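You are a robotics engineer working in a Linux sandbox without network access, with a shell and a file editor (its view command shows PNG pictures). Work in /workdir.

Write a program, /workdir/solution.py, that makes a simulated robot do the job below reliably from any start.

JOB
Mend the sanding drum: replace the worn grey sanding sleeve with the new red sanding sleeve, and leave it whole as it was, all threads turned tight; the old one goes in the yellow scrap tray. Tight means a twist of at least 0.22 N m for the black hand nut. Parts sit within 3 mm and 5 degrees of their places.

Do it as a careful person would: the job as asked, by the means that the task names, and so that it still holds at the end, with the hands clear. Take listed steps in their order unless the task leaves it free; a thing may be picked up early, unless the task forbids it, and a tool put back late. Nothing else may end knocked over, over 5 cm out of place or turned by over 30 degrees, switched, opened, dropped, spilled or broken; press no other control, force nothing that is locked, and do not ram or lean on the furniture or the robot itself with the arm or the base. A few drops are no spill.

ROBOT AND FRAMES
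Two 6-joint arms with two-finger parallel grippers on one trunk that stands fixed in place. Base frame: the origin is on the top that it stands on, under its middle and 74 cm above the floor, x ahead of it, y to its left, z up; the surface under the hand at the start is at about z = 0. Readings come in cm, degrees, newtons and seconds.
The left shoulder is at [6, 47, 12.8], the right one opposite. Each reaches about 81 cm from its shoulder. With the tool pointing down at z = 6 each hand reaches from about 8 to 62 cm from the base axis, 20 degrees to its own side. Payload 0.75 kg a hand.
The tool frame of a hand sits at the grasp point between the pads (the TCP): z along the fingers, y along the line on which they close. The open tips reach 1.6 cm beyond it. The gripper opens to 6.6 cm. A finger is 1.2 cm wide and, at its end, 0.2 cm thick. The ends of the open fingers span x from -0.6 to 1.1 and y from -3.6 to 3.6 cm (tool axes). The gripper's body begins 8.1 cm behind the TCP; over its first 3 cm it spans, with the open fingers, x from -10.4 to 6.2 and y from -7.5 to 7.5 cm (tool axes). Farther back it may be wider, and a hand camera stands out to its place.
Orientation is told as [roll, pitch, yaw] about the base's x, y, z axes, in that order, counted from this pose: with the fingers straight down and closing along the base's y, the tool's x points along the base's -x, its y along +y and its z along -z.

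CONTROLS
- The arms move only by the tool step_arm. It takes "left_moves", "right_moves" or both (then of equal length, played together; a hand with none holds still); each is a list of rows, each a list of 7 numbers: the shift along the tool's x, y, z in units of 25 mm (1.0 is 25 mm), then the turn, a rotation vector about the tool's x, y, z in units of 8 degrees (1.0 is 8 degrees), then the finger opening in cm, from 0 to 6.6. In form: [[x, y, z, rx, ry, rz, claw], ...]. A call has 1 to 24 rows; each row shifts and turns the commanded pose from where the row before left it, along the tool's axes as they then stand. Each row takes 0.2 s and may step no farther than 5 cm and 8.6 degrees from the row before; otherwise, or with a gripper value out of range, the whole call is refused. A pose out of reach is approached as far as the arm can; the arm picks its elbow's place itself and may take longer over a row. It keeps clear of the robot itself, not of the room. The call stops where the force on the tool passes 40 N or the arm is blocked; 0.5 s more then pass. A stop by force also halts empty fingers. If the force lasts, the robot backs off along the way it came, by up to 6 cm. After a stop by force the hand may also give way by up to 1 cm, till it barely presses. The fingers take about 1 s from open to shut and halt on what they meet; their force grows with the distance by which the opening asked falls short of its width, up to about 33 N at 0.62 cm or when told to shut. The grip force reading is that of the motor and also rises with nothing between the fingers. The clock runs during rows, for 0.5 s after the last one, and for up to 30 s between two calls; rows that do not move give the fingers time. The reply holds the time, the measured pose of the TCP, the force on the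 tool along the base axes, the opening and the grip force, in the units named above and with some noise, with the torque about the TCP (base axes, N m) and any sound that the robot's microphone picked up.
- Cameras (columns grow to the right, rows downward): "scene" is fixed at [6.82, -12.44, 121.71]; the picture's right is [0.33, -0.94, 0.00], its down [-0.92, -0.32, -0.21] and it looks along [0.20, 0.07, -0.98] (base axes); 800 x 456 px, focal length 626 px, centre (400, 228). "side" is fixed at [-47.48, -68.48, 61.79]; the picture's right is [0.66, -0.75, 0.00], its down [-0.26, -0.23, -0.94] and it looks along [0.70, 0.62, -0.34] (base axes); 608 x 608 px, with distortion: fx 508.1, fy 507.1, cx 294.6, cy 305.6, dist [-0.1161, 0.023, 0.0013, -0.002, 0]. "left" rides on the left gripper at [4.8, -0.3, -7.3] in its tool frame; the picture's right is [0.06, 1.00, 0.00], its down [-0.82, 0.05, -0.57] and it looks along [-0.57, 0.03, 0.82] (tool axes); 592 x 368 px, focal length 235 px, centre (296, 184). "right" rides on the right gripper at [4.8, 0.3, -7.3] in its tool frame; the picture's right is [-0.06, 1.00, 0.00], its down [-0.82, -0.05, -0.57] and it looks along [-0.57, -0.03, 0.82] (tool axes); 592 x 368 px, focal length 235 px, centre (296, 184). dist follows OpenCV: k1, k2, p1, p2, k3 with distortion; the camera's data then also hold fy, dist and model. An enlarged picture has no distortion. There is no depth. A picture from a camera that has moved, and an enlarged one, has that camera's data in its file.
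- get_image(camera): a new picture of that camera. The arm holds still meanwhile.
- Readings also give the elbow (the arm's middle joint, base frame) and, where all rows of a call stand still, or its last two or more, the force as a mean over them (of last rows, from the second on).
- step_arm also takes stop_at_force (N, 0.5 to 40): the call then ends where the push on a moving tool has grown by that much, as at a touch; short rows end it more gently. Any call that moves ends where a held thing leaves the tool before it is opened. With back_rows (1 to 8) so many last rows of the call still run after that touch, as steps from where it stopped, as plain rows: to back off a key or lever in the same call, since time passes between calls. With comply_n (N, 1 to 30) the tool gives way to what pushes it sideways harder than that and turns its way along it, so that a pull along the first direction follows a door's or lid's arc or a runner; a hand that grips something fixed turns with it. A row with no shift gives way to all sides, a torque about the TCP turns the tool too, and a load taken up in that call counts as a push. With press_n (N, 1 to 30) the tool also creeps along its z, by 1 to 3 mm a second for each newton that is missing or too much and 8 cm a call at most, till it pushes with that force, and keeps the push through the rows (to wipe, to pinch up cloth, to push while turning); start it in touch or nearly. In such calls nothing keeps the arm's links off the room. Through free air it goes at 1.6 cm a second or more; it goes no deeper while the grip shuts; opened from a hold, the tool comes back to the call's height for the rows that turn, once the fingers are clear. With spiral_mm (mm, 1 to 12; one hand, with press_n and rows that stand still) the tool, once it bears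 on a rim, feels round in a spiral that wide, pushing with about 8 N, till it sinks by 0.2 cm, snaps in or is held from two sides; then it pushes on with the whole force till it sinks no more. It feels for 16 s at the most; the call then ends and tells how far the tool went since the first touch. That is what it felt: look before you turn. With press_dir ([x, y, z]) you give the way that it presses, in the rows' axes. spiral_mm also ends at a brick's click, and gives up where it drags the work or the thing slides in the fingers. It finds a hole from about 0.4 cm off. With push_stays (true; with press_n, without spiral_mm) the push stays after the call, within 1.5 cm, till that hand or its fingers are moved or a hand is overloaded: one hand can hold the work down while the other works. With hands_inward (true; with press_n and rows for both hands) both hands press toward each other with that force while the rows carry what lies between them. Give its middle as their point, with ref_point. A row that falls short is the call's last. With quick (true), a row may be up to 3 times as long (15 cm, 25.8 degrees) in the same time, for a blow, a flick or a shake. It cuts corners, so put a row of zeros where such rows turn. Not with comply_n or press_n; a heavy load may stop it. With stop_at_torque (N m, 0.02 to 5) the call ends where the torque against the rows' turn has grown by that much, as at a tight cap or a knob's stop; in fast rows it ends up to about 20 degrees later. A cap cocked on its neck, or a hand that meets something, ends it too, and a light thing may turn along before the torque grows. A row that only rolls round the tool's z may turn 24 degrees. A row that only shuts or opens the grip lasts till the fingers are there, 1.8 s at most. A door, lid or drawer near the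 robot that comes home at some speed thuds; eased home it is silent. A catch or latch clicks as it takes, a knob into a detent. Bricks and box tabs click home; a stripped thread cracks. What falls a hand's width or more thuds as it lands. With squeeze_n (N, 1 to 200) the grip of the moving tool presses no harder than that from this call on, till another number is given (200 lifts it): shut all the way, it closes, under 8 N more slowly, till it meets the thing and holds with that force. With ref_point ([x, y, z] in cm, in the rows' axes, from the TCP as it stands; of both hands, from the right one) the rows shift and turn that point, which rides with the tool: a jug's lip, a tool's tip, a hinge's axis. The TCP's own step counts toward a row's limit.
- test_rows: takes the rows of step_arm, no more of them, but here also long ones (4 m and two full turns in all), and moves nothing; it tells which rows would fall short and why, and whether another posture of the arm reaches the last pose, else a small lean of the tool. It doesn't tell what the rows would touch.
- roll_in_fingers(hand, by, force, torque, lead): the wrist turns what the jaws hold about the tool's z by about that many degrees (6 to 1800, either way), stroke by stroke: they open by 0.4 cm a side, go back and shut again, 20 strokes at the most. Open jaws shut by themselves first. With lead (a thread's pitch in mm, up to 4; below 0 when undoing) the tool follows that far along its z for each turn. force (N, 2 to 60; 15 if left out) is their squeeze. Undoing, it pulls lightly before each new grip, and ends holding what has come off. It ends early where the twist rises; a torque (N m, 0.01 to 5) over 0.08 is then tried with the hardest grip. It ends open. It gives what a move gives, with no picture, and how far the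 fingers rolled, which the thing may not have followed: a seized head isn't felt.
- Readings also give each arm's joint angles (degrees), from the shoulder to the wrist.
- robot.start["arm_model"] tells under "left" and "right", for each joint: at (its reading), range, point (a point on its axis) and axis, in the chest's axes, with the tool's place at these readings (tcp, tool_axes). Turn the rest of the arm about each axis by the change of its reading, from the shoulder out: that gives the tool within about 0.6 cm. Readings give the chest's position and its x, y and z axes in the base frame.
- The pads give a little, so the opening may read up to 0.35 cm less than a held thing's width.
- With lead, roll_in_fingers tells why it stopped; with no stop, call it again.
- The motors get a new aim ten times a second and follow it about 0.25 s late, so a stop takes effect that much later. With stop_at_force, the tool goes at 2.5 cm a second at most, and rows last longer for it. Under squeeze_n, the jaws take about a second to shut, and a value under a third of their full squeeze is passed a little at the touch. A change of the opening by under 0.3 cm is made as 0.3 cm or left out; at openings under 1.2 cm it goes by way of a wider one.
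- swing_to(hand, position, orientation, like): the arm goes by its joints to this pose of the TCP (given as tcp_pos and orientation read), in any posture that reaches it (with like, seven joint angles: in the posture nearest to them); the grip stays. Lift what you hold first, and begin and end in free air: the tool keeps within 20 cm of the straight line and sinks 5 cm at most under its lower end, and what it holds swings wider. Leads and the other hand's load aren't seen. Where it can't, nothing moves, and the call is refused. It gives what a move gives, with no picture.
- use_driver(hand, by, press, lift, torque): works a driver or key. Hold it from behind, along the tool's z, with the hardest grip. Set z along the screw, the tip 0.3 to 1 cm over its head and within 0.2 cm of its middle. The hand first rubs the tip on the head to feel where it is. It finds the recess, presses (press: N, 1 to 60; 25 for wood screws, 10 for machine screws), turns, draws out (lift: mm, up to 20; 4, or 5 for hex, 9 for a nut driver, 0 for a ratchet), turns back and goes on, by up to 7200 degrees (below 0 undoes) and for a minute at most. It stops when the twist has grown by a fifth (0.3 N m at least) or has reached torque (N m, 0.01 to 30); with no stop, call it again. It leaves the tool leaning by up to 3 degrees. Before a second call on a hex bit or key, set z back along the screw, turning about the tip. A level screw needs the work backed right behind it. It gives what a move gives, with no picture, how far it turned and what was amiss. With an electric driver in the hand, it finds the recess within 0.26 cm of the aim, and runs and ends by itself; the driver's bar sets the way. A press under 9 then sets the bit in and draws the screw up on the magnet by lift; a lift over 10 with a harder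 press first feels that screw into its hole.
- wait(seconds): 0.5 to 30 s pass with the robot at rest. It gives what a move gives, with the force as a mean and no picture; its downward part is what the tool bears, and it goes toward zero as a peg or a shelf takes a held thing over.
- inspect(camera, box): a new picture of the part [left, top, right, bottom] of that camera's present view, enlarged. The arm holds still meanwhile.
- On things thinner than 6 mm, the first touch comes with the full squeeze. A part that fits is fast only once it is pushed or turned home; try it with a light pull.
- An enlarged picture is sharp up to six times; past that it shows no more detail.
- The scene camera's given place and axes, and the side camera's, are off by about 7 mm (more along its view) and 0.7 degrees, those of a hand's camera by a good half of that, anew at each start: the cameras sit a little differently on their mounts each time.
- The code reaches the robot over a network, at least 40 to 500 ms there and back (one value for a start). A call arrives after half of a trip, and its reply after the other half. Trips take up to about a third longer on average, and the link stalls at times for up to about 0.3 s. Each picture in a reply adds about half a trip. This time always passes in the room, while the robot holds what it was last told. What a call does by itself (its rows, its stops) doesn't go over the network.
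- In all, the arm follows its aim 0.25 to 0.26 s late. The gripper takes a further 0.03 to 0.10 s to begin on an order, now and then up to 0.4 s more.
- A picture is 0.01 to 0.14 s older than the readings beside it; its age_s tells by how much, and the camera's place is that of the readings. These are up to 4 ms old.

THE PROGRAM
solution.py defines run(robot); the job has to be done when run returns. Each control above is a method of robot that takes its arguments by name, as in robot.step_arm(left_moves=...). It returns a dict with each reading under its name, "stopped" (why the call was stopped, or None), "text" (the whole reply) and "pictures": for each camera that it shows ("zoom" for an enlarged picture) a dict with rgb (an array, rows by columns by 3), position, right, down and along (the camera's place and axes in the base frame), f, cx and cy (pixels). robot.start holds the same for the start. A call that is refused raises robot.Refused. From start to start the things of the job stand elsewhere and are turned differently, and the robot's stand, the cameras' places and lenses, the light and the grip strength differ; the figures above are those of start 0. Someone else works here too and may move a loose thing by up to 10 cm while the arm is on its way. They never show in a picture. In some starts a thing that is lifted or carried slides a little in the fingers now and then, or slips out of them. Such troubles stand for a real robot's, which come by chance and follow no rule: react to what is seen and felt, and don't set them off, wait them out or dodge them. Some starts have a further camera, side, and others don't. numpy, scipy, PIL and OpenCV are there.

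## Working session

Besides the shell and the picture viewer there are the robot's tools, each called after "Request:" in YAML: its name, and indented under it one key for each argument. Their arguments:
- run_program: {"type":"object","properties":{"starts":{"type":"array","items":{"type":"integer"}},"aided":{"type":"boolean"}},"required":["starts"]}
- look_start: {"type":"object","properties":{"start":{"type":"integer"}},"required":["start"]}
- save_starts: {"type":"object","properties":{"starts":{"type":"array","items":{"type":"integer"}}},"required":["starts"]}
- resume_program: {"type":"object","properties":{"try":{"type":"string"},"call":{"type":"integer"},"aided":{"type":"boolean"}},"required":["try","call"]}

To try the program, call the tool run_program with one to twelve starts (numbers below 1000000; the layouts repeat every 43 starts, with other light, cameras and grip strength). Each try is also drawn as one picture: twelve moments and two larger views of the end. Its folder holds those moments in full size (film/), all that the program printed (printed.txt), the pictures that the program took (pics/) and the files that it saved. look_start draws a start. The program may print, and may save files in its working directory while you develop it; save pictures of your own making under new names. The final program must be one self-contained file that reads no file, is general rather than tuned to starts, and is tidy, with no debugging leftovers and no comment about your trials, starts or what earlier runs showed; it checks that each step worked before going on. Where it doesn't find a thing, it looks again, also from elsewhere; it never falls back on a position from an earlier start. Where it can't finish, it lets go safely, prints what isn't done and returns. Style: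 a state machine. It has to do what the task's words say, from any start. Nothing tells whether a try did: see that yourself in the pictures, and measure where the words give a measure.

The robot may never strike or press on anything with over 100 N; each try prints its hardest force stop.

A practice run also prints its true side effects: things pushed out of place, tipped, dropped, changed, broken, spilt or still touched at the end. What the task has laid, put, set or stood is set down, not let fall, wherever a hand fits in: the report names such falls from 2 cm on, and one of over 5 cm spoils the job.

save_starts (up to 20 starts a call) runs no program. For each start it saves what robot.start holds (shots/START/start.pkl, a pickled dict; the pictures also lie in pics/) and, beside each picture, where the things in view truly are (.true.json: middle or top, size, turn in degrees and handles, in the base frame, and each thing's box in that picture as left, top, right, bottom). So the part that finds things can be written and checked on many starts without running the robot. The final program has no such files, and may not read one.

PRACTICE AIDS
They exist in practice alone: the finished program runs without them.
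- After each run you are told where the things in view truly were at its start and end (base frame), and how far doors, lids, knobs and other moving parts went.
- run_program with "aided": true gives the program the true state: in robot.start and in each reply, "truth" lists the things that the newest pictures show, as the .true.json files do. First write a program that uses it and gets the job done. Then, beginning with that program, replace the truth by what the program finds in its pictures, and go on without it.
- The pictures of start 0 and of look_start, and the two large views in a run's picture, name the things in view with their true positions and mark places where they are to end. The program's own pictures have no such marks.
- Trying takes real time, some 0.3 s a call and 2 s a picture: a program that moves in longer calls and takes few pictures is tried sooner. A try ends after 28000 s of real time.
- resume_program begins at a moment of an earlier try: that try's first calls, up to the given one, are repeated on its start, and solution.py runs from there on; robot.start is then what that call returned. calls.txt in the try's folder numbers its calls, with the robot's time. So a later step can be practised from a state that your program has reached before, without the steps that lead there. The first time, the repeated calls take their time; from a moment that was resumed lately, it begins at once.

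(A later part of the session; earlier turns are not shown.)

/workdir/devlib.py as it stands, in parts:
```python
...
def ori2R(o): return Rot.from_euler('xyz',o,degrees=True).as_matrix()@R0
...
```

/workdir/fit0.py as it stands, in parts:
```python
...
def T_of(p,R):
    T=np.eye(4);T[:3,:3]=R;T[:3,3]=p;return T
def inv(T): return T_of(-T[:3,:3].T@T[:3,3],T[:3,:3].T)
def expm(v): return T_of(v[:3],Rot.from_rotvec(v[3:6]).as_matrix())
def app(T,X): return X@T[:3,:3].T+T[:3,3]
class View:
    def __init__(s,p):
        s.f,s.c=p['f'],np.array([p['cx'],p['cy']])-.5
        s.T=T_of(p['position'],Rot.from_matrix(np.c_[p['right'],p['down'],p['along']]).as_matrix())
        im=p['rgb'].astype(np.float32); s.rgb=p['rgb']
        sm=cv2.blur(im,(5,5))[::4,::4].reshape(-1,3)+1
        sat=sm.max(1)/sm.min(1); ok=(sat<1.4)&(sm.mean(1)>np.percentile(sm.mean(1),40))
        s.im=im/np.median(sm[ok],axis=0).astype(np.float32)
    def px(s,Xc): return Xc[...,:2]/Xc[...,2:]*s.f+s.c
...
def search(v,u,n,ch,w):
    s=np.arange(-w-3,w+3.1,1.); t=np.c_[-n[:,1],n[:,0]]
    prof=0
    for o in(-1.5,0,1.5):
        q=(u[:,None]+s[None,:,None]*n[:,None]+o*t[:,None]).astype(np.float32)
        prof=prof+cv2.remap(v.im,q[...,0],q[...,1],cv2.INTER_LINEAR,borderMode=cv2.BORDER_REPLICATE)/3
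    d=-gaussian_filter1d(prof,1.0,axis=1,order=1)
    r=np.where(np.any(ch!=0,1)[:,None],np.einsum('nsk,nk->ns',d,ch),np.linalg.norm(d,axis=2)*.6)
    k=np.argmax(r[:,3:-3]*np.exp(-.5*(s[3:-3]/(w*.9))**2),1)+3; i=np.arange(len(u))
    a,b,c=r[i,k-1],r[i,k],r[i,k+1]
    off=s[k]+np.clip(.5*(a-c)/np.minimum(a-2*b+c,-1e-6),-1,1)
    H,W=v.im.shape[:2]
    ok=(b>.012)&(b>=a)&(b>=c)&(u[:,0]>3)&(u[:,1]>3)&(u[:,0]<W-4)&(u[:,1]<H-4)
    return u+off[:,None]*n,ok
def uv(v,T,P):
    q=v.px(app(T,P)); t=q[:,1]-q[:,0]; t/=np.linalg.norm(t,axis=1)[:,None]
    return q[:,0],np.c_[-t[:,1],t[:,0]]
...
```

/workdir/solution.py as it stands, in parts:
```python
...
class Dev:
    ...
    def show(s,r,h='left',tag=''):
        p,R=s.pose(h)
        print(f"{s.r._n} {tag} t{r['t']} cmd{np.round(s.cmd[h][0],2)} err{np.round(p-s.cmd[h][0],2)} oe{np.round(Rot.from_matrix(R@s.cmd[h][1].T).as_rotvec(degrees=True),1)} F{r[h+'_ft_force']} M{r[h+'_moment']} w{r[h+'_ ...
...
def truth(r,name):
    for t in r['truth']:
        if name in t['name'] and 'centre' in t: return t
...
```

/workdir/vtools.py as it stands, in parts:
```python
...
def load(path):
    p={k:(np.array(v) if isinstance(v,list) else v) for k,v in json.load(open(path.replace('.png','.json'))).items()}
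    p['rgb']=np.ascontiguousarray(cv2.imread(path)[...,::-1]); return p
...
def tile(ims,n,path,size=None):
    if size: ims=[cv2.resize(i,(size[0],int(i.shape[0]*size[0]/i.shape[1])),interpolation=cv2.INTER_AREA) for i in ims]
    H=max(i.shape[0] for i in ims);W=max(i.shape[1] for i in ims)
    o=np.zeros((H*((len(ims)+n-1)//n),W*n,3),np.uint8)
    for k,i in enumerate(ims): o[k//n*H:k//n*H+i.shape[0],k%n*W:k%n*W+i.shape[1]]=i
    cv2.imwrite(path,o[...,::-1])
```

View /workdir/viz/a.png

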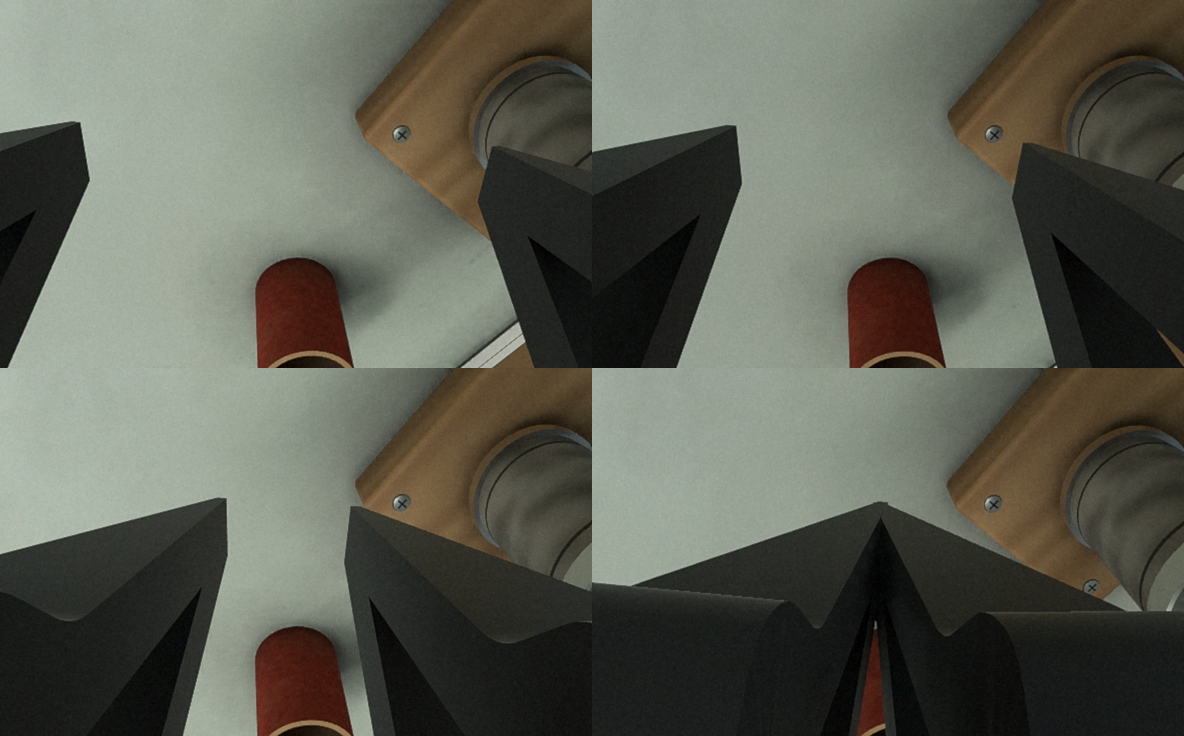

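```bash
cd /workdir; cat > an5.py <<'E'
from fit0 import *; from vtools import *; from devlib import ori2R; import pickle,glob
from scipy.optimize import least_squares
np.set_printoptions(precision=3,suppress=True,linewidth=200)
HE={1:[0.13,0.49,0.12,-0.26,0.09,0.08],9:[0.38,-0.07,0.42,-0.31,-0.16,-0.14]}
data=[];X0s=[]
for s in (1,9):
    L=pickle.load(open(f'runs/007_start{s}/log.pkl','rb'))
    rs=[L[i-1][3] for i,l in enumerate(L) if l[0]=='inspect']
    for r,f in list(zip(rs,sorted(glob.glob(f'runs/007_start{s}/pics/*zoom.png'))))[:3]:
        v=View(load(f)); X0=inv(T_of(r['left_tcp_pos'],ori2R(r['left_orientation'])))@v.T; X0s.append(X0)
        data.append((s,v,r['left_grip_width']))
X0=T_of(np.mean([x[:3,3] for x in X0s],0),Rot.from_matrix([x[:3,:3] for x in X0s]).mean().as_matrix()); print(X0)
def pts(g,w):
    A=np.array([g[0],g[1],1.6]);B=np.array([g[2],g[3],g[4]]);A2=np.array([g[5],g[6],1.6])
    C=A2+np.array([g[7],g[8],-1])*2.2; Dd=B+np.array([g[9],g[10],-1])*3
    P=[]
    for sg in(-1,1):
        for a,b in((C,A2),(A,B),(B,Dd)):
            t=np.linspace(.12,.88,10)[:,None]; X=a+(b-a)*t; d=(b-a)*.01*-sg
            P.append((np.stack([X,X+d],1)+[0,w/2,0])*[1,sg,1])
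    return np.concatenate(P)
def TT(x,s):
    h=np.array(HE[s]); h[3:]=np.radians(h[3:]); k=11+(3 if s==9 else 0)
    return inv(T_of(x[k:k+3],np.eye(3))@X0@expm(h))
x=np.array([.6,0,-.6,0,1.6,.6,.2,.3,.2,-.2,0,0,0,0,0,0,0.])
for w in (25,20,12,8,5,3,3):
    obs=[]
    for s,v,wd in data:
        u,n=uv(v,TT(x,s),pts(x,wd)); e,ok=search(v,u,n,np.full((len(u),3),-.5),w); obs.append((e,n,ok))
    def res(x): return np.concatenate([(np.sum((v.px(app(TT(x,s),pts(x,wd)[:,0]))-e)*n,1))[ok] for (s,v,wd),(e,n,ok) in zip(data,obs)]+[x[[11,12,14,15]]*30,[x[6]-x[1]-.2,(x[5]-x[0])*10,x[10]*20]])
    r=least_squares(res,x,loss='cauchy',f_scale=w/6);x=r.x;print(w,np.median(np.abs(r.fun)),x)
ims=[]
for s,v,wd in data:
    im=v.rgb.copy(); u,n=uv(v,TT(x,s),pts(x,wd))
    for a,b in zip(u,n): cv2.circle(im,tuple(np.round(a*16).astype(int)),16,(0,255,0),-1,cv2.LINE_AA,4); cv2.line(im,tuple(a.astype(int)),tuple((a+6*b).astype(int)),(255,0,0))
    ims.append(im)
tile(ims[::2]+ims[3:4],2,'viz/a.png')
E
python3 an5.py
```

```text
[[ 0.06  -0.817 -0.574  4.795]
 [ 0.998  0.049  0.035 -0.236]
 [-0.    -0.575  0.818 -7.271]
 [ 0.     0.     0.     1.   ]]
25 3.4308267675203616 [ 1.181 -0.543 -1.086 -0.13   0.87   1.197  0.747  0.194  0.324 -0.065  0.039 -0.019  0.025  1.188  1.035 -0.143 -0.329]
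20 2.031852113239779 [ 1.292 -0.835 -1.437  0.031  1.952  1.294  0.814  0.615 -0.679  0.212  0.072 -0.011  0.056  1.618  1.116 -0.074  0.124]
12 1.7989954272239128 [ 1.524 -1.117 -1.751  0.138  3.35   1.525  0.471  0.748 -0.784  0.227 -0.028 -0.004  0.078  2.377  1.156 -0.088  0.588]
8 0.6537351366391455 [ 2.208 -1.31  -1.9    0.16   4.328  2.209 -0.441  0.378 -0.174  0.287 -0.008 -0.002  0.094  2.935  0.883  0.013  1.638]
5 0.42541722835049556 [ 2.249 -1.407 -1.829  0.149  4.222  2.252 -0.489  0.42  -0.158  0.276 -0.006 -0.001  0.096  3.129  0.869 -0.004  1.873]
3 0.07179951765334047 [ 2.272 -1.447 -1.877  0.175  4.269  2.273 -0.591  0.429 -0.097  0.303 -0.015 -0.     0.105  3.2    0.781  0.001  2.172]
3 0.04327882656661841 [ 1.973 -0.722 -1.998  0.151  4.264  1.973 -0.519  0.45  -0.084  0.278 -0.008 -0.     0.096  2.514  0.817 -0.014  1.415]
```

View /workdir/viz/a.png

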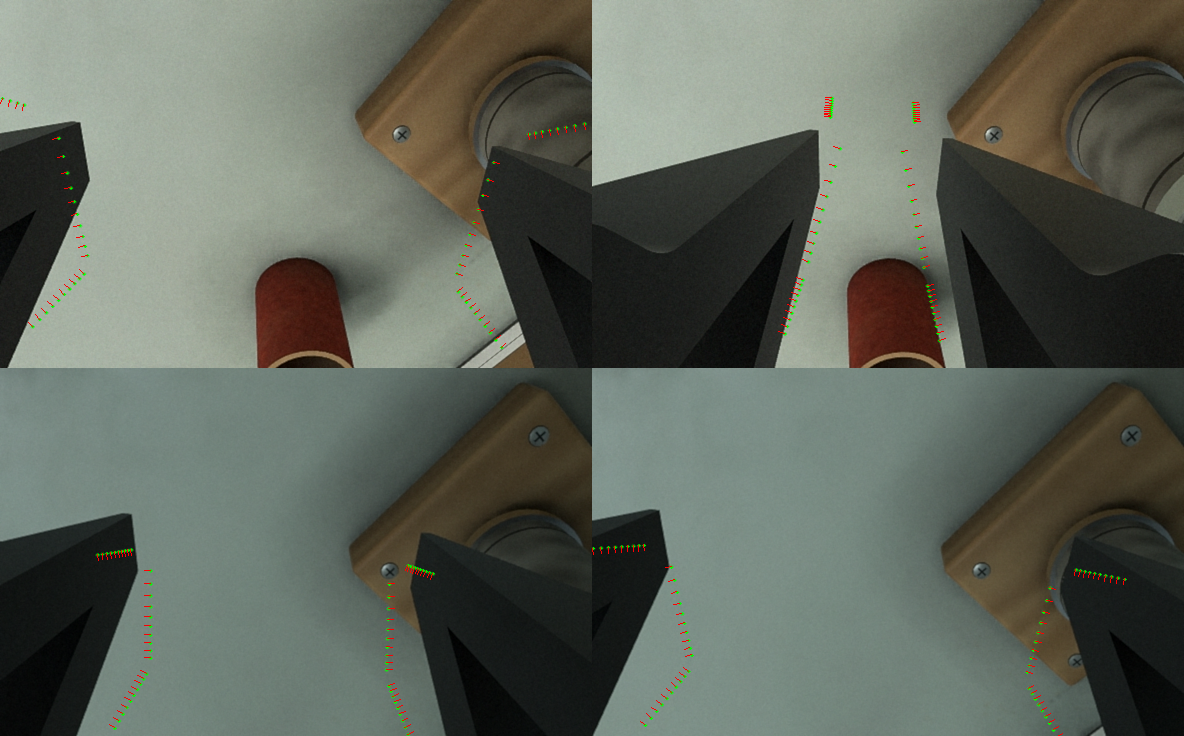

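```bash
cd /workdir; python3 - <<'E'
s=open('an5.py').read()
s=s.replace("d=(b-a)*.01*-sg","d=(b-a)*.01*sg")
s=s.replace("for w in (25,20,12,8,5,3,3):","""def corners(g,w): return np.array([[g[0],-g[1]-w/2,1.6],[g[2],-g[3]-w/2,g[4]],[g[0],g[1]+w/2,1.6],[g[2],g[3]+w/2,g[4]]])
hand={0:[(80,123),(89,180),(492,147),(478,202)],2:[(226,130),(228,187),(351,138),(345,194)],3:[(131,146),(138,202),(421,165),(411,220)]}
r=least_squares(lambda y:np.r_[np.concatenate([(data[i][1].px(app(TT(y,data[i][0]),corners(y,data[i][2])))-h).ravel() for i,h in hand.items() if i<3]),(y-x)[5:13]*30,y[14:]],x);x=r.x;print(r.fun[:16],x)
x[5]=x[0];x[6]=x[1]+.2
r=least_squares(lambda y:(data[3][1].px(app(TT(np.r_[x[:14],y],9),corners(x,6.6)))-hand[3]).ravel(),[0,0,0]);print(r.fun,r.x);x[14:]=r.x
for w in (14,12,8,5,3,3):""")
open('an5.py','w').write(s)
E
python3 an5.py
```

```text
[[ 0.06  -0.817 -0.574  4.795]
 [ 0.998  0.049  0.035 -0.236]
 [-0.    -0.575  0.818 -7.271]
 [ 0.     0.     0.     1.   ]]
[ 0.289 -0.293 -0.088  0.271  0.279 -0.826  0.07  -0.935  0.141  1.014 -0.821  0.659  0.247  0.14  -0.888 -0.093] [ 0.861  0.001 -0.1   -0.014  1.541  0.6    0.2    0.3    0.2   -0.2    0.     0.    -0.048  0.004  0.     0.     0.   ]
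[ 0.151  9.17  -2.632 -7.178  0.079  6.997  2.432 -9.64 ] [ 1.741 -0.032 -4.01 ]
14 0.3180406314908731 [ 0.794 -0.007 -0.122 -0.016  1.577  0.791  0.57   0.289  0.066 -0.329  0.083 -0.004 -0.042  0.008  1.485 -0.092 -3.819]
12 0.2599374305036476 [ 0.806 -0.008 -0.123 -0.014  1.603  0.808  0.435  0.259  0.198 -0.36   0.101 -0.004 -0.042  0.018  1.249 -0.049 -3.781]
8 0.23893279824057323 [ 0.87  -0.008 -0.113 -0.017  1.587  0.869  0.184  0.219  0.372 -0.364  0.103 -0.002 -0.042  0.014  1.225 -0.001 -3.704]
5 0.20316285042693877 [ 0.895 -0.007 -0.113 -0.016  1.587  0.895  0.076  0.193  0.477 -0.364  0.103 -0.001 -0.042  0.013  1.103  0.001 -3.345]
3 0.15751883251873006 [ 0.897 -0.008 -0.113 -0.016  1.591  0.897  0.08   0.187  0.494 -0.362  0.102 -0.    -0.042  0.017  1.18   0.004 -3.534]
3 0.16418043788559922 [ 0.892 -0.008 -0.112 -0.016  1.59   0.892  0.099  0.184  0.502 -0.363  0.102 -0.    -0.042  0.015  1.156  0.003 -3.463]
```

View /workdir/viz/a.png

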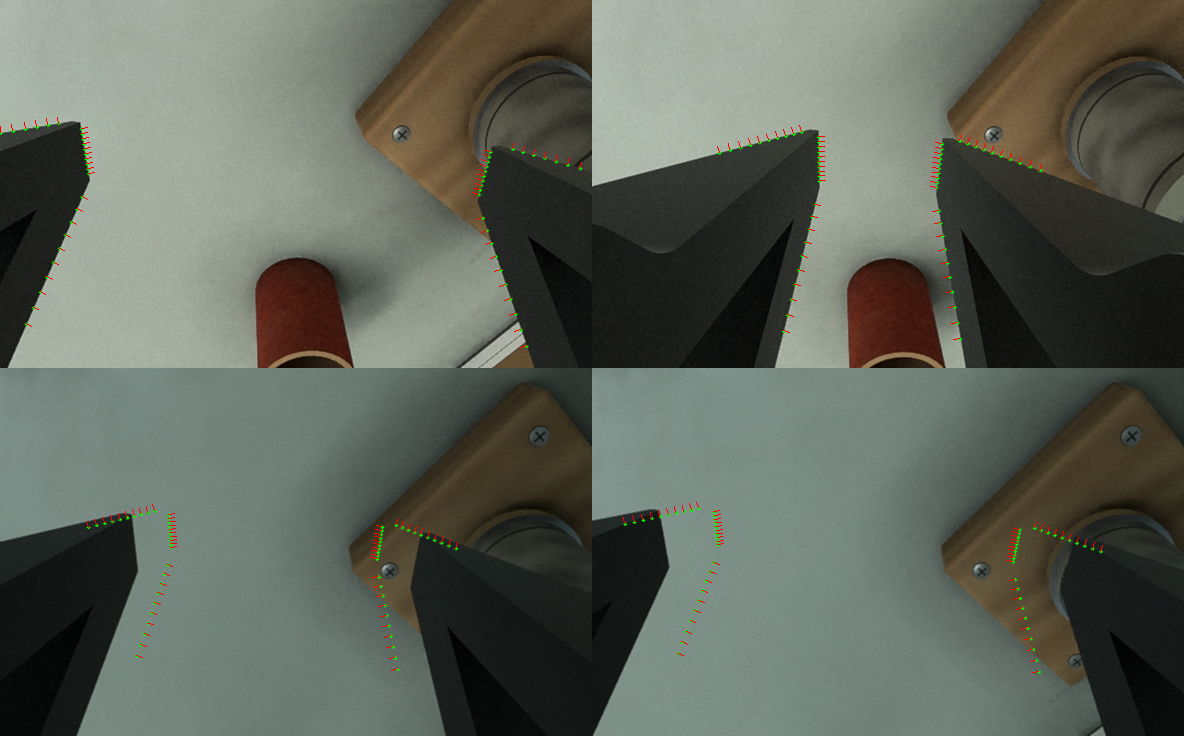

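```bash
cd /workdir; sed -i 's/(data\[3\]\[1\].px(app(TT(np.r_\[x\[:14\],y\],9),corners(x,6.6)))/(data[4][1].px(app(TT(np.r_[x[:14],y],9),corners(x,4.6)))/' an5.py; python3 an5.py | tail -3
```

```text
5 0.22339088404702295 [ 0.899 -0.007 -0.099 -0.013  1.611  0.899  0.146  0.194  0.46  -0.358  0.101  0.018 -0.042  0.017 -0.018 -0.057 -0.281]
3 0.19921534770216587 [ 0.901 -0.007 -0.109 -0.014  1.611  0.901  0.115  0.188  0.487 -0.359  0.101  0.009 -0.042  0.023 -0.03  -0.057 -0.28 ]
3 0.20529534750676628 [ 0.891 -0.008 -0.1   -0.013  1.608  0.891  0.167  0.198  0.449 -0.362  0.102  0.015 -0.042  0.017 -0.015 -0.057 -0.279]
```

```bash
cd /workdir
python3 - <<'E'
import pickle,numpy as np
from fit0 import *; from devlib import ori2R
np.set_printoptions(precision=3,suppress=True)
X=[];F=[]
for s in range(40):
    d=pickle.load(open(f'shots/{s}/start.pkl','rb')); p=d['pictures']['left']
    x=inv(T_of(d['left_tcp_pos'],ori2R(d['left_orientation'])))@View(p).T; X.append(np.r_[x[:3,3],x[:3,2]]);F.append((p['f'],p['rgb'].shape,'dist' in p,'dist' in d['pictures']['scene'],d['pictures']['scene']['rgb'].shape))
print(np.mean(X,0),np.std(X,0),set(F))
E
mkdir -p src; cat > src/p1_base.py <<'E'
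"""Replace the worn sleeve of the sanding drum with the new one.

The left arm does the work. Lengths are in cm, poses are 4 x 4 matrices in the base frame, and
a part's own frame has its origin in the middle of its underside, with z along its axis.
"""
import cv2
import numpy as np
from scipy.ndimage import gaussian_filter1d
from scipy.optimize import least_squares
from scipy.spatial.transform import Rotation

# Sizes of the parts, and their heights on the drum.
BASE_HALF, BASE_TOP = (4.48, 4.98), 3.0
SCREW_AT, SCREW_R = (3.31, 3.81), 0.375
SLEEVE_R, SLEEVE_BORE, SLEEVE_H, SLEEVE_SEAT = 2.3, 2.05, 7.5, 4.6
FLANGE_R, FLANGE_H, FLANGE_SEAT = 2.5, 1.2, 12.1
NUT_R, NUT_LOBE, HUB_R, NUT_H, NUT_SEAT = 1.85, 0.081, 1.1, 3.3, 13.3
TIP = 1.6  # how far the finger tips reach beyond the TCP
OPEN = 6.6
DOWN = np.diag([-1.0, 1.0, -1.0])
UP = np.array([0.0, 0.0, 1.0])


class Trouble(Exception):
    """A step cannot be finished."""


# ---------------------------------------------------------------- geometry

def pose(position=(0, 0, 0), rotation=np.eye(3)):
    T = np.eye(4)
    T[:3, :3], T[:3, 3] = rotation, position
    return T


def inverse(T):
    return pose(-T[:3, :3].T @ T[:3, 3], T[:3, :3].T)


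def turn(rotvec):
    return Rotation.from_rotvec(rotvec).as_matrix()


def rotvec_of(R):
    return Rotation.from_matrix(R).as_rotvec()


def twist(v):
    """The pose made of the shift v[:3] and the rotation vector v[3:]."""
    return pose(v[:3], turn(v[3:6]))


def twist_of(T):
    return np.r_[T[:3, 3], rotvec_of(T[:3, :3])]


def carry(T, points):
    return np.asarray(points) @ T[:3, :3].T + T[:3, 3]


def shifted(T, by):
    return pose(T[:3, 3] + by, T[:3, :3])


def at_height(T, z):
    return pose([T[0, 3], T[1, 3], z], T[:3, :3])


def unit(v):
    return v / np.linalg.norm(v, axis=-1, keepdims=True)


def angle_between(a, b):
    return np.degrees(np.arccos(np.clip(unit(a) @ unit(b), -1, 1)))


def hand_down(yaw, lean=0.0):
    """Fingers down, the camera behind them as seen along yaw, tips leaning out that way (deg)."""
    return turn(UP * np.radians(yaw)) @ turn([0, -np.radians(lean), 0]) @ DOWN


E
cat > src/p2_vision.py <<'E'
# ---------------------------------------------------------------- pictures

class View:
    """A picture, with its colours scaled so that the bench top is (1, 1, 1)."""

    def __init__(self, picture):
        self.rgb = np.ascontiguousarray(picture["rgb"])
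        self.f = picture["f"]
        self.centre = np.array([picture["cx"], picture["cy"]]) - 0.5
        axes = np.c_[picture["right"], picture["down"], picture["along"]]
        self.camera = pose(picture["position"], Rotation.from_matrix(axes).as_matrix())
        image = self.rgb.astype(np.float32)
        some = cv2.blur(image, (5, 5))[::4, ::4].reshape(-1, 3) + 1
        light = some.mean(1)
        spread = some.max(1) / some.min(1)
        plain = (spread < max(1.4, np.percentile(spread, 20))) & (light >= np.percentile(light, 40))
        self.image = image / np.median(some[plain] if plain.any() else some, 0).astype(np.float32)
        self.hidden = np.zeros(image.shape[:2], np.uint8)

    def pixels(self, points):
        """Where points given in the camera's frame show."""
        return points[..., :2] / np.maximum(points[..., 2:], 0.5) * self.f + self.centre

    def project(self, points):
        return self.pixels(carry(inverse(self.camera), points))

    def on_level(self, pixels, z):
        """Where the rays through these pixels meet the height z."""
        flat = (np.atleast_2d(pixels) - self.centre) / self.f
        rays = np.c_[flat, np.ones(len(flat))] @ self.camera[:3, :3].T
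        eye = self.camera[:3, 3]
        return eye + rays * ((z - eye[2]) / np.minimum(rays[:, 2:], -0.05))

    def hide(self, points, margin=0.0):
        """Mark what lies behind a convex thing as not to be used."""
        hull = cv2.convexHull(np.round(self.project(points)).astype(np.int32))
        cv2.fillConvexPoly(self.hidden, hull, 1)
        if margin:
            cv2.polylines(self.hidden, [hull], True, 1, max(1, int(2 * margin * self.f)))

    def usable(self, pixels):
        height, width = self.hidden.shape
        x, y = np.round(pixels[..., 0]).astype(int), np.round(pixels[..., 1]).astype(int)
        inside = (x > 2) & (y > 2) & (x < width - 3) & (y < height - 3)
        return inside & (self.hidden[np.clip(y, 0, height - 1), np.clip(x, 0, width - 1)] == 0)

    def sample(self, pixels):
        p = np.asarray(pixels, np.float32)
        return cv2.remap(self.image, p[..., 0], p[..., 1], cv2.INTER_LINEAR,
                         borderMode=cv2.BORDER_REPLICATE)


# An outline is an array of rows [point, next point, contrast]. Its edges run anticlockwise round
# what they enclose, and the contrast is the colour inside less that outside (zero: any).
ANY, DARK, LIGHT = (0, 0, 0), (-0.5, -0.5, -0.5), (0.5, 0.5, 0.5)
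WARM, COOL, RED = (1, 0, -1), (-1, 0, 1), (0.7, -1.1, 0)


def edge_rows(points, following, contrast):
    return np.stack([points, following, np.broadcast_to(contrast, points.shape)], 1).astype(float)


def rim(radius, z, contrast, count=48, middle=(0, 0), lobe=0.0, phase=0.0):
    def at(t):
        r = radius * (1 + lobe * np.cos(5 * (t - phase)))
        return np.c_[middle[0] + r * np.cos(t), middle[1] + r * np.sin(t), np.full(count, z)]
    angles = np.arange(count) * 2 * np.pi / count
    return edge_rows(at(angles), at(angles + 0.01), contrast)


def segment(a, b, contrast, count=10):
    a, b = np.array(a, float), np.array(b, float)
    points = a + (b - a) * np.linspace(0.1, 0.9, count)[:, None]
    return edge_rows(points, points + (b - a) * 0.01, contrast)


def flanks(eye, radius, low, high, contrast, count=12):
    """The two straight sides of an upright cylinder as seen from eye."""
    bearing = np.arctan2(eye[1], eye[0])
    half = np.arccos(min(1.0, radius / max(np.hypot(eye[0], eye[1]), 1e-6)))
    if half < 0.4:
        return np.zeros((0, 3, 3))
    a, b = [radius * np.array([np.cos(t), np.sin(t)]) for t in (bearing + half, bearing - half)]
    return np.r_[segment([*a, low], [*a, high], contrast, count),
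                 segment([*b, high], [*b, low], contrast, count)]


def discs(radius, low, high, lobe=0.0, phase=0.0):
    """A solid on the z axis as rows of [z, radius, lobe, phase]."""
    levels = np.linspace(low, high, int((high - low) / 0.3) + 2)
    return np.array([[z, radius, lobe, phase] for z in levels])


def in_sight(eye, rows, solid, grow=0.1, skyline=False):
    """The rows that the solid does not hide; with skyline, nor stands behind."""
    z, radius, lobe, phase = solid.T
    points = rows[:, 0]
    drop = points[:, 2:] - eye[2]
    along = (z - eye[2]) / np.where(np.abs(drop) < 1e-6, 1e-6, drop)
    x, y = [eye[i] + along * (points[:, i:i + 1] - eye[i]) for i in (0, 1)]
    hit = np.hypot(x, y) < (radius + grow) * (1 + lobe * np.cos(5 * (np.arctan2(y, x) - phase)))
    hit &= (along > 0) & ((along < 0.9999) | (skyline & (along > 1.0001)))
    return rows[~hit.any(1)]


def nut_solid(z=0.0, phase=0.0):
    return np.r_[discs(HUB_R, z, z + 1.7), discs(NUT_R, z + 1.91, z + 2.91, NUT_LOBE, phase),
                 [[z + NUT_H, 0.815 * NUT_R, NUT_LOBE, phase]]]


def nut_outline(eye, z=0.0, phase=0.0):
    rows = np.concatenate([rim(k * NUT_R, z + h, DARK, 60, lobe=NUT_LOBE, phase=phase)
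                           for h, k in ((1.91, 1), (2.91, 1), (NUT_H, 0.815))])
    return in_sight(eye, rows, nut_solid(z, phase), -0.005, True)


def flange_solid(z=0.0):
    return discs(FLANGE_R, z + 0.05, z + FLANGE_H - 0.05)


def flange_outline(eye, z=0.0):
    rows = np.r_[rim(FLANGE_R, z + 0.05, ANY), rim(FLANGE_R, z + FLANGE_H - 0.05, ANY)]
    return in_sight(eye, rows, flange_solid(z), -0.005, True)


def base_outline(eye):
    """The screws and the far edges of the wooden base, and the rim of the drum's lower plate."""
    signs = [(1, -1), (1, 1), (-1, 1), (-1, -1)]
    rows = [rim(SCREW_R, BASE_TOP, COOL, 12, np.multiply(s, SCREW_AT)) for s in signs]
    corners = [np.r_[np.multiply(s, BASE_HALF), BASE_TOP - 0.1] for s in signs]
    for a, b in zip(corners, corners[1:] + corners[:1]):
        if np.cross(b - a, eye - a)[2] > 0:
            rows.append(segment(a, b, WARM, 12))
    rows = in_sight(eye, np.concatenate(rows), discs(FLANGE_R, 4.0, SLEEVE_SEAT), 0.15)
    return np.r_[rows, rim(FLANGE_R + 0.01, SLEEVE_SEAT, ANY)]


def drum_outline(eye, phase=0.0):
    """The whole drum, with its nut turned to this phase."""
    rows = in_sight(eye, base_outline(eye), discs(SLEEVE_R, SLEEVE_SEAT, FLANGE_SEAT), 0.05)
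    rows = np.r_[in_sight(eye, rows, flange_solid(FLANGE_SEAT)), flange_outline(eye, FLANGE_SEAT)]
    return np.r_[in_sight(eye, rows, nut_solid(NUT_SEAT, phase)), nut_outline(eye, NUT_SEAT, phase)]


def finger_outline(width):
    """The edges of the finger tips that the hand's camera sees, in the tool's frame."""
    rows = []
    for side in (-1, 1):
        for ends in ([(1.33, 1.15, -0.6), (0.89, 0.17, TIP)], [(0.89, -0.01, TIP), (-0.1, -0.01, TIP)],
                     [(-0.1, -0.01, TIP), (-1.19, 0.29, -1.4)]):
            a, b = (np.add(ends, [0, width / 2, 0]) * [1, side, 1])[::side]
            rows.append(segment(a, b, DARK))
    return np.concatenate(rows)


def finger_corners(width, side):
    corners = np.array([(0.9, 0, TIP), (-0.1, 0, TIP), (0.9, 0.2, TIP), (2.2, 3.2, -5.0),
                        (2.2, 0.6, -5.0), (-2.7, 0.7, -5.5), (-2.7, 3.5, -5.5)])
    return (corners + [0, width / 2, 0]) * [1, side, 1]


def lay_over(view, seen, outline):
    """The outline's usable rows, with pixels and outward normals; seen is its pose in the camera."""
    rows = outline(inverse(seen)[:3, 3])
    ends = view.pixels(carry(seen, rows[:, :2]))
    along = unit(ends[:, 1] - ends[:, 0] + 1e-12)
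    return rows, ends[:, 0], np.c_[-along[:, 1], along[:, 0]]


def edge_strength(change, contrast):
    """How well colour changes (rows, places, 3) agree with each row's contrast."""
    return np.where(contrast.any(1)[:, None], np.einsum("nsk,nk->ns", change, contrast),
                    0.6 * np.linalg.norm(change, axis=2))


def find_edges(view, pixels, normals, contrast, reach):
    """For each pixel the best edge within reach along its normal, and whether there is one."""
    steps = np.arange(-reach - 3, reach + 4.0)
    lines = pixels[:, None] + steps[:, None] * normals[:, None]
    across = np.c_[-normals[:, 1], normals[:, 0]][:, None]
    colours = sum(view.sample(lines + k * across) for k in (-1.5, 0, 1.5)) / 3
    strength = edge_strength(-gaussian_filter1d(colours, 1.0, axis=1, order=1), contrast)
    best = np.argmax((strength * np.exp(-0.6 * (steps / reach) ** 2))[:, 3:-3], 1) + 3
    a, b, c = [strength[np.arange(len(pixels)), best + k] for k in (-1, 0, 1)]
    offset = steps[best] + np.clip(0.5 * (a - c) / np.minimum(a - 2 * b + c, -1e-6), -1, 1)
    edges = pixels + offset[:, None] * normals
    return edges, (b > 0.012) & (b >= a) & (b >= c) & view.usable(edges)


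def slide_to_match(view, T, outline, reach):
    """Move a pose across the picture, by up to reach pixels, to where its outline fits best."""
    seen = inverse(view.camera) @ T
    rows, pixels, normals = lay_over(view, seen, outline)
    scale = 0.25 if reach > 40 else 0.5
    small = cv2.resize(view.image, None, fx=scale, fy=scale, interpolation=cv2.INTER_AREA)
    small = cv2.GaussianBlur(small, (0, 0), 1.0)
    shown = 1 - cv2.resize(view.hidden, small.shape[1::-1], interpolation=cv2.INTER_NEAREST)
    n = int(reach * scale)
    slopes = [np.pad(cv2.Sobel(small, -1, *d) / 8 * shown[..., None], ((2 * n,) * 2,) * 2 + ((0, 0),))
              for d in ((1, 0), (0, 1))]
    score = np.zeros((2 * n + 1) ** 2)
    for (x, y), normal, row in zip(np.round(pixels * scale).astype(int) + n, normals, rows):
        patches = [s[y:y + 2 * n + 1, x:x + 2 * n + 1] for s in slopes]
        if min(x, y) >= 0 and patches[0].size == 3 * score.size:
            change = -(patches[0] * normal[0] + patches[1] * normal[1]).reshape(1, -1, 3)
            score += np.clip(edge_strength(change, row[2:])[0], -0.05, 0.05)
    move = (np.array(np.unravel_index(np.argmax(score), (2 * n + 1,) * 2))[::-1] - n) / scale
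    a, b = [unit(np.r_[(pixels.mean(0) + d - view.centre) / view.f, 1]) for d in (0, move)]
    return view.camera @ pose(rotation=turn(np.cross(a, b))) @ seen


def fit_outline(view, T, outline, slack, reaches=(12, 9, 6, 4, 3, 3)):
    """Refine a pose on the picture's edges; slack is how far it may be off (cm, cm, cm, deg, ...).

    Returns the pose and the share of the outline that lies on edges.
    """
    stiffness = np.diag((np.asarray(slack, float) * np.r_[1, 1, 1, [np.pi / 180] * 3]) ** -2)
    first = seen = inverse(view.camera) @ T
    share = 0.0
    for reach in reaches:
        rows, pixels, normals = lay_over(view, seen, outline)
        usable = view.usable(pixels)
        if usable.sum() < 12:
            return T, 0.0
        rows, pixels, normals = rows[usable], pixels[usable], normals[usable]
        edges, found = find_edges(view, pixels, normals, rows[:, 2], reach)
        points, edges, normals = rows[found, 0], edges[found], normals[found]
        for _ in range(3):
            inside = carry(seen, points)
            miss = np.sum((view.pixels(inside) - edges) * normals, 1)
            slope = np.c_[normals, -np.sum(normals * inside[:, :2], 1) / inside[:, 2]]
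            slope = (slope * view.f / inside[:, 2:]) @ seen[:3, :3]
            J = np.c_[slope, np.cross(points, slope)]
            weight = 1 / (1 + (5 * miss / reach) ** 2) / (0.7 * reach) ** 2
            pull = J.T @ (weight * miss) + stiffness @ twist_of(inverse(first) @ seen)
            seen = seen @ twist(-np.linalg.solve(J.T @ (J * weight[:, None]) + stiffness, pull))
        share = np.sum(np.abs(miss) < 1.3) / len(rows)
    return view.camera @ seen, share


E
cat > src/p3_arm.py <<'E'
# ---------------------------------------------------------------- the arm

class Chain:
    """The left arm's kinematics, from the robot's own model."""

    def __init__(self, start):
        model = start["arm_model"]["left"]
        self.used = [i for i, axis in enumerate(model["axis"]) if np.linalg.norm(axis) > 0.5]
        chest = pose(start["chest position"], np.transpose(start["chest axes"]))
        self.home = np.radians(model["at"])[self.used]
        self.limits = np.radians(model["range"])[self.used]
        self.points = carry(chest, model["point"])[self.used]
        self.axes = unit(np.array(model["axis"])[self.used] @ chest[:3, :3].T)
        tool_axes = Rotation.from_matrix(np.transpose(model["tool_axes"])).as_matrix()
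        self.tool = chest @ pose(model["tcp"], tool_axes)
        self.shoulder = self.points[1]

    def forward(self, q):
        """The tool's pose and the Jacobian at these joint angles."""
        T, axes, points = np.eye(4), [], []
        for axis, point, R in zip(self.axes, self.points, turn(self.axes * (q - self.home)[:, None])):
            axes.append(T[:3, :3] @ axis)
            points.append(carry(T, point))
            T = T @ pose(point - R @ point, R)
        T = T @ self.tool
        return T, np.c_[np.cross(axes, T[:3, 3] - np.array(points)), axes].T

    def solve(self, T, q):
        """The joint angles near q that put the tool at T, or None."""
        for _ in range(40):
            now, J = self.forward(q)
            miss = np.r_[T[:3, 3] - now[:3, 3], rotvec_of(T[:3, :3] @ now[:3, :3].T)]
            step = np.linalg.lstsq(J, miss, rcond=None)[0]
            q = q + step / max(1, np.abs(step).max() / 0.3)
            if np.abs(miss).max() < 1e-4:
                return q
        return None


class Arm:
    """Moves the left hand to true poses, allowing for joint offsets, sag and friction."""

    def __init__(self, robot):
        self.robot = robot
        self.chain = Chain(robot.start)
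        self.offsets, self.shift = np.zeros(6), np.zeros(3)
        self.claw = OPEN
        self.take(robot.start)
        self.anchor()
        first = View(robot.start["pictures"]["left"])
        self.lens = first.f, np.array(first.rgb.shape[1::-1])
        self.told_mount = self.mount = inverse(self.chain.forward(self.q)[0]) @ first.camera

    def take(self, reply):
        """Note the readings of a reply."""
        self.reply = reply
        axes = Rotation.from_euler("xyz", reply["left_orientation"], degrees=True).as_matrix() @ DOWN
        rough = np.radians(reply["left_joint angles"])[self.chain.used]
        fine = self.chain.solve(pose(reply["left_tcp_pos"], axes), rough)
        self.q = rough if fine is None else fine
        self.width = reply["left_grip_width"]

    def anchor(self):
        """Go on from where the hand is, after a call that moved the command by itself."""
        self.command = self.q
        self.lead = np.zeros(6)
        self.goal = self.tool()

    def tool(self, q=None):
        """The tool's true pose."""
        return shifted(self.chain.forward((self.q if q is None else q) + self.offsets)[0], self.shift)

    def joints_for(self, T, near):
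        q = self.chain.solve(shifted(T, -self.shift), near + self.offsets)
        return None if q is None else q - self.offsets

    def bearing(self, place):
        return np.degrees(np.arctan2(*(np.asarray(place)[:2] - self.chain.shoulder[:2])[::-1]))

    def reaches(self, T):
        """Whether the pose is in reach, with room left at every joint."""
        waist = self.bearing(T[:3, 3])
        roll = (np.degrees(np.arctan2(-T[0, 1], T[1, 1])) - waist + 180) % 360 - 180
        q = self.joints_for(T, np.radians([-waist, 15, 70, 0, 95, roll]))
        room = np.radians([5, 4, 16, 60, 4, 15])
        return q is not None and np.all((q > self.chain.limits[:, 0] + room)
                                        & (q < self.chain.limits[:, 1] - room))

    def send(self, commands, **options):
        """Run the command through these joint angles. Returns why it stopped, or None."""
        for first in range(0, len(commands), 24):
            rows, before = [], self.chain.forward(self.command)[0]
            for q in commands[first:first + 24]:
                after = self.chain.forward(q)[0]
                step = twist_of(inverse(before) @ after)
                rows.append([float(v) for v in (*step[:3] / 2.5, *np.degrees(step[3:]) / 8, self.claw)])
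                before, self.command = after, q
            self.take(self.robot.step_arm(left_moves=rows, **options))
            stop = self.reply["stopped"] or ("out of reach" in self.reply["text"] and "out of reach")
            if stop:
                self.anchor()
                return stop
        return None

    def move(self, *goals, step=2.0, rest=1, **options):
        """Go through these poses in straight lines. Returns why it stopped, or None."""
        commands, q, start = [], self.command - self.lead, self.goal
        for goal in goals:
            way, spin = goal[:3, 3] - start[:3, 3], rotvec_of(start[:3, :3].T @ goal[:3, :3])
            count = int(max(np.linalg.norm(way) / step, np.degrees(np.linalg.norm(spin)) / 7)) + 1
            for k in np.arange(1, count + 1) / count:
                q = self.joints_for(pose(start[:3, 3] + k * way, start[:3, :3] @ turn(k * spin)), q)
                if q is None:
                    raise Trouble("a place is out of the arm's reach")
                commands.append(q + self.lead)
            start = goal
        self.goal = start
        return self.send(commands + commands[-1:] * rest, **options)

    def settle(self, within=0.05, height_within=0.15, tries=8):
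        """Feed the error back until the hand stands at its goal."""
        aim = self.joints_for(self.goal, self.q)
        for attempt in range(tries):
            miss = self.tool()[:3, 3] - self.goal[:3, 3]
            tilt = angle_between(self.tool()[:3, 2], self.goal[:3, 2])
            ease = 1 + attempt / 6
            if np.hypot(*miss[:2]) < within * ease and abs(miss[2]) < height_within * ease \
                    and tilt < 0.5 * ease:
                break
            gain = 0.9 if attempt == 0 else np.array([0.7, 0.9, 0.6, 0.7, 0.6, 0.7])
            self.lead = np.clip(self.lead + gain * (aim - self.q), -0.07, 0.07)
            if self.send([aim + self.lead] * 2):
                break

    def grip(self, claw, squeeze=200):
        self.claw = claw
        self.send([self.command] * 3, squeeze_n=squeeze)
        return self.width

    def look(self, at=None, span=12.0):
        """A picture of the hand's camera with its true pose: all of it, or span cm round a point."""
        f, size = self.lens
        if at is None:
            picture = self.robot.get_image(camera="left")["pictures"]["left"]
        else:
            inside = carry(inverse(self.tool() @ self.mount), at)
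            box = size / np.clip(size[1] * np.linalg.norm(inside) / (f * span), 1, 4)
            corner = np.clip(inside[:2] / max(inside[2], 1) * f + (size - box) / 2, 0, size - box)
            picture = self.robot.inspect(
                camera="left", box=[int(v) for v in (*corner, *(corner + box))])["pictures"]["zoom"]
        view = View(picture)
        q = self.chain.solve(view.camera @ inverse(self.told_mount), self.q)
        view.q = self.q = self.q if q is None else q
        view.tool = self.tool()
        view.camera = view.tool @ self.mount
        for side in (-1, 1):
            view.hide(carry(view.tool, finger_corners(self.width, side)), 0.008)
        return view

    def calibrate(self, sightings, fixed, fingers_mount):
        """Fit joint offsets and camera mount to sightings (joints, pose in the camera) of a
        fixed upright thing near the place fixed. Returns the thing's pose."""
        def parts(x):
            return x[:6], x[6:9], fingers_mount @ twist(x[9:15]), pose(
                np.r_[fixed[:2], 0], turn(UP * x[15]))

        def misses(x):
            self.offsets, self.shift, self.mount, thing = parts(x)
            out = []
            for q, seen in sightings:
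                miss = twist_of(inverse(thing @ middle) @ self.tool(q) @ self.mount @ seen @ middle)
                out += [miss[:3] / 0.04, np.degrees(miss[3:]) / 0.15]
            tips = carry(self.mount @ inverse(fingers_mount), [0, 0, 1]) - [0, 0, 1]
            return np.concatenate(out + [np.degrees(x[:6]) / [1, 0.7, 1, 3, 3, 3], x[6:9] / [2, 2, 0.6],
                                         tips / 0.03, np.degrees(x[12:]) / [0.4, 0.4, 0.4, 3]])

        middle = pose([0, 0, FLANGE_SEAT])
        x = least_squares(misses, np.zeros(16), loss="soft_l1", x_scale="jac").x
        self.fit_error = np.sqrt(np.mean(misses(x)[:6 * len(sightings)] ** 2))
        self.goal = self.tool(self.command - self.lead)
        return parts(x)[3]


E
cat > src/dev.py <<'E'


# ---- dev only
import pickle, sys, traceback
class Spy:
    def __init__(s, robot):
        s.r = robot; s.start = robot.start; s.Refused = robot.Refused; s.log = []; s.n = 0; s.f = open('trace.txt', 'w'); s.truth = {}
        s.note_truth(robot.start)
    def note_truth(s, r):
        for t in r.get('truth') or []:
            if 'centre' in t: s.truth[t['name']] = t
    def __getattr__(s, name):
        def call(**k):
            r = getattr(s.r, name)(**k); s.n += 1; s.note_truth(r)
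            s.log.append((name, k, {a: (b if a != 'pictures' else {c: {x: y for x, y in p.items() if x != 'rgb'} for c, p in b.items()}) for a, b in r.items()}))
            o = {a: b for a, b in k.items() if not a.endswith('moves')}
            if 'left_tcp_pos' in r:
                extra = [l for l in r['text'].split('\n') if not l.startswith(('left_', 'right_', 'chest', 't:', 'left joints allow'))]
                s.say(f"{s.n} {name} n{len(k.get('left_moves', []))} {o or ''} t{r['t']} {r['left_tcp_pos']} {r['left_orientation']} F{r['left_ft_force']} Mz{r['left_moment'][2]} w{r['left_grip_width']} g{r['left_gripper_force']} {extra or ''}")
            else: s.say(f"{s.n} {name} {o}")
            return r
        return call
    def say(s, *a): print(*a, file=s.f, flush=True)
    def where(s, name):
        for k, t in s.truth.items():
            if name in k: return t
    def snap(s, X, half=45, cam='side'):
        p = s.side if cam == 'side' else s.scene
        d = np.asarray(X, float) - p['position']; u = np.array([d @ p['right'], d @ p['down']]) / (d @ p['along']) * p['f'] + [p['cx'], p['cy']]
        return s.inspect(camera=cam, box=[int(u[0] - half), int(u[1] - half), int(u[0] + half), int(u[1] + half)])
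    def close(s): pickle.dump(s.log, open('log.pkl', 'wb')); s.f.close()
np.set_printoptions(precision=2, suppress=True, linewidth=200)
def overlay(view, T, outline):
    im = view.rgb.copy(); rows, px, n = lay_over(view, inverse(view.camera) @ T, outline)
    for a, ok in zip(px, view.usable(px)):
        if np.abs(a).max() < 5000: cv2.circle(im, tuple(np.round(a * 16).astype(int)), 14, (0, 255, 0) if ok else (255, 0, 255), -1, cv2.LINE_AA, 4)
    return im
E
cat > e5.py <<'E'
def calib(arm, spy, D):
    yaw = arm.bearing(D); R = hand_down(yaw); out = -R[:, 0]; side = R[:, 1]
    arm.move(pose(D + [0, 0, 27] - 4 * out, R), rest=3)
    v = arm.look(carry(arm.tool(), [0, 0, 0.5]), 7); v.hidden[:] = 0
    ol = lambda eye: finger_outline(arm.width)
    T = slide_to_match(v, v.tool, ol, 70); T = pose(T[:3, 3], v.tool[:3, :3])
    T, sh = fit_outline(v, T, ol, [1, 1, 1, .3, .3, .3], (25, 20, 14, 9, 6, 4, 3, 3))
    arm.mount = fm = inverse(T) @ v.camera; spy.say('fingers', sh, twist_of(fm @ inverse(arm.told_mount)))
    S = []; drum = pose(D); ph = np.pi; ol = lambda eye: drum_outline(eye, ph)
    for o, s, z, dy in [(-4, 0, 27, 0), (-1, 0, 23, -70), (-1, 0, 23, 70), (-10, 0, 21, 0), (-3, -10, 22, 50), (-4, 9, 22, -50), (0, 0, 21, 0)]:
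        arm.move(pose(D + [0, 0, z] + o * out + s * side, hand_down(yaw + dy)), rest=4)
        v = arm.look(D + [0, 0, 10], 20 if not S else 15)
        T = slide_to_match(v, drum, ol, 100); T = slide_to_match(v, T, ol, 30)
        T, sh = fit_outline(v, T, ol, [1, 1, 1, 4, 4, 4], (16, 12, 9, 6, 4, 3, 3))
        if sh > .5: S.append((v.q, inverse(v.camera) @ T))
        drum = arm.calibrate(S, D, fm); spy.say('cal', round(sh, 2), round(arm.fit_error, 2), np.degrees(arm.offsets), arm.shift, twist_of(arm.mount @ inverse(fm)))
    return drum, yaw
def run(robot):
    spy = Spy(robot); spy.side = robot.start['pictures']['side']
    try:
        arm = Arm(spy); D = np.array(spy.where('nut')['centre']) * [1, 1, 0]
        drum, yaw = calib(arm, spy, D); R = hand_down(yaw)
        arm.move(pose(D + [0, 0, 19], R)); arm.settle(); arm.move(pose(D + [0, 0, 16.3], R), step=.7); arm.settle()
        spy.say('at', arm.tool()[:3, 3] - D); spy.snap(D + [0, 0, 16], 30)
        arm.grip(0, 15); spy.say('at', arm.tool()[:3, 3] - D); arm.look(D + [0, 0, 15], 8); spy.snap(D + [0, 0, 16], 30)
        for i in range(5):
            arm.take(spy.roll_in_fingers(hand='left', by=-720, force=20, lead=-1.25, torque=0.6)); arm.anchor()
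            spy.say('at', arm.tool()[:3, 3] - D); spy.snap(D + [0, 0, 16], 30); spy.say(spy.where('nut'))
            if arm.width < 4.1: break
    finally: spy.close()
E
cat src/p1*.py src/p2*.py src/p3*.py src/dev.py e5.py > solution.py
```

```text
[ 4.782 -0.28  -7.289 -0.574  0.034  0.818] [0.053 0.063 0.021 0.001 0.001 0.001] {(234.8, (368, 592, 3), False, False, (456, 800, 3))}
```

Request:
run_program:
  starts: [1]
  aided: true

```text
start 1: the program ran to its end; ended at 402 s after 37 calls; force stops 0; side effects: none; picture: runs/008_start1/film.png
truly, at the start (base frame, cm): new red sanding sleeve middle [35.7, 0.3, 3.8], turned 174.0 degrees; aluminium drum flange middle [35.8, 14.7, 12.7], turned -90.0 degrees; black hand nut middle [35.8, 14.7, 15.0], turned -90.0 degrees; worn grey sanding sleeve middle [35.8, 14.7, 8.4], turned -90.0 degrees; yellow scrap tray top [21.9, 24.4, 0.4], turned -83.0 degrees; yellow scrap tray middle [21.9, 24.4, 1.8], turned -83.0 degrees; leaflet middle [59.2, -44.8, 13.3], turned -90.0 degrees; leaflet middle [57.2, 18.1, 13.3], turned -90.0 degrees; cork backing block middle [26.8, -21.8, 1.5], turned -90.0 degrees; turned cherry bowl middle [39.8, -16.3, 2.8], turned -90.0 degrees
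truly, at the end (base frame, cm): new red sanding sleeve middle [35.7, 0.3, 3.8], turned 174.0 degrees; aluminium drum flange middle [35.8, 14.7, 12.7], turned -90.0 degrees; black hand nut middle [35.8, 14.7, 15.5], turned 143.0 degrees; worn grey sanding sleeve middle [35.8, 14.7, 8.4], turned -90.0 degrees; yellow scrap tray top [21.9, 24.4, 0.4], turned -83.0 degrees; leaflet middle [57.2, 18.1, 13.3], turned -90.0 degrees; yellow scrap tray middle [21.9, 24.4, 1.8], turned -83.0 degrees; turned cherry bowl middle [39.8, -16.3, 2.8], turned -90.0 degrees; leaflet middle [59.2, -44.8, 13.3], turned -90.0 degrees; cork backing block middle [26.8, -21.8, 1.5], turned -90.0 degrees
```

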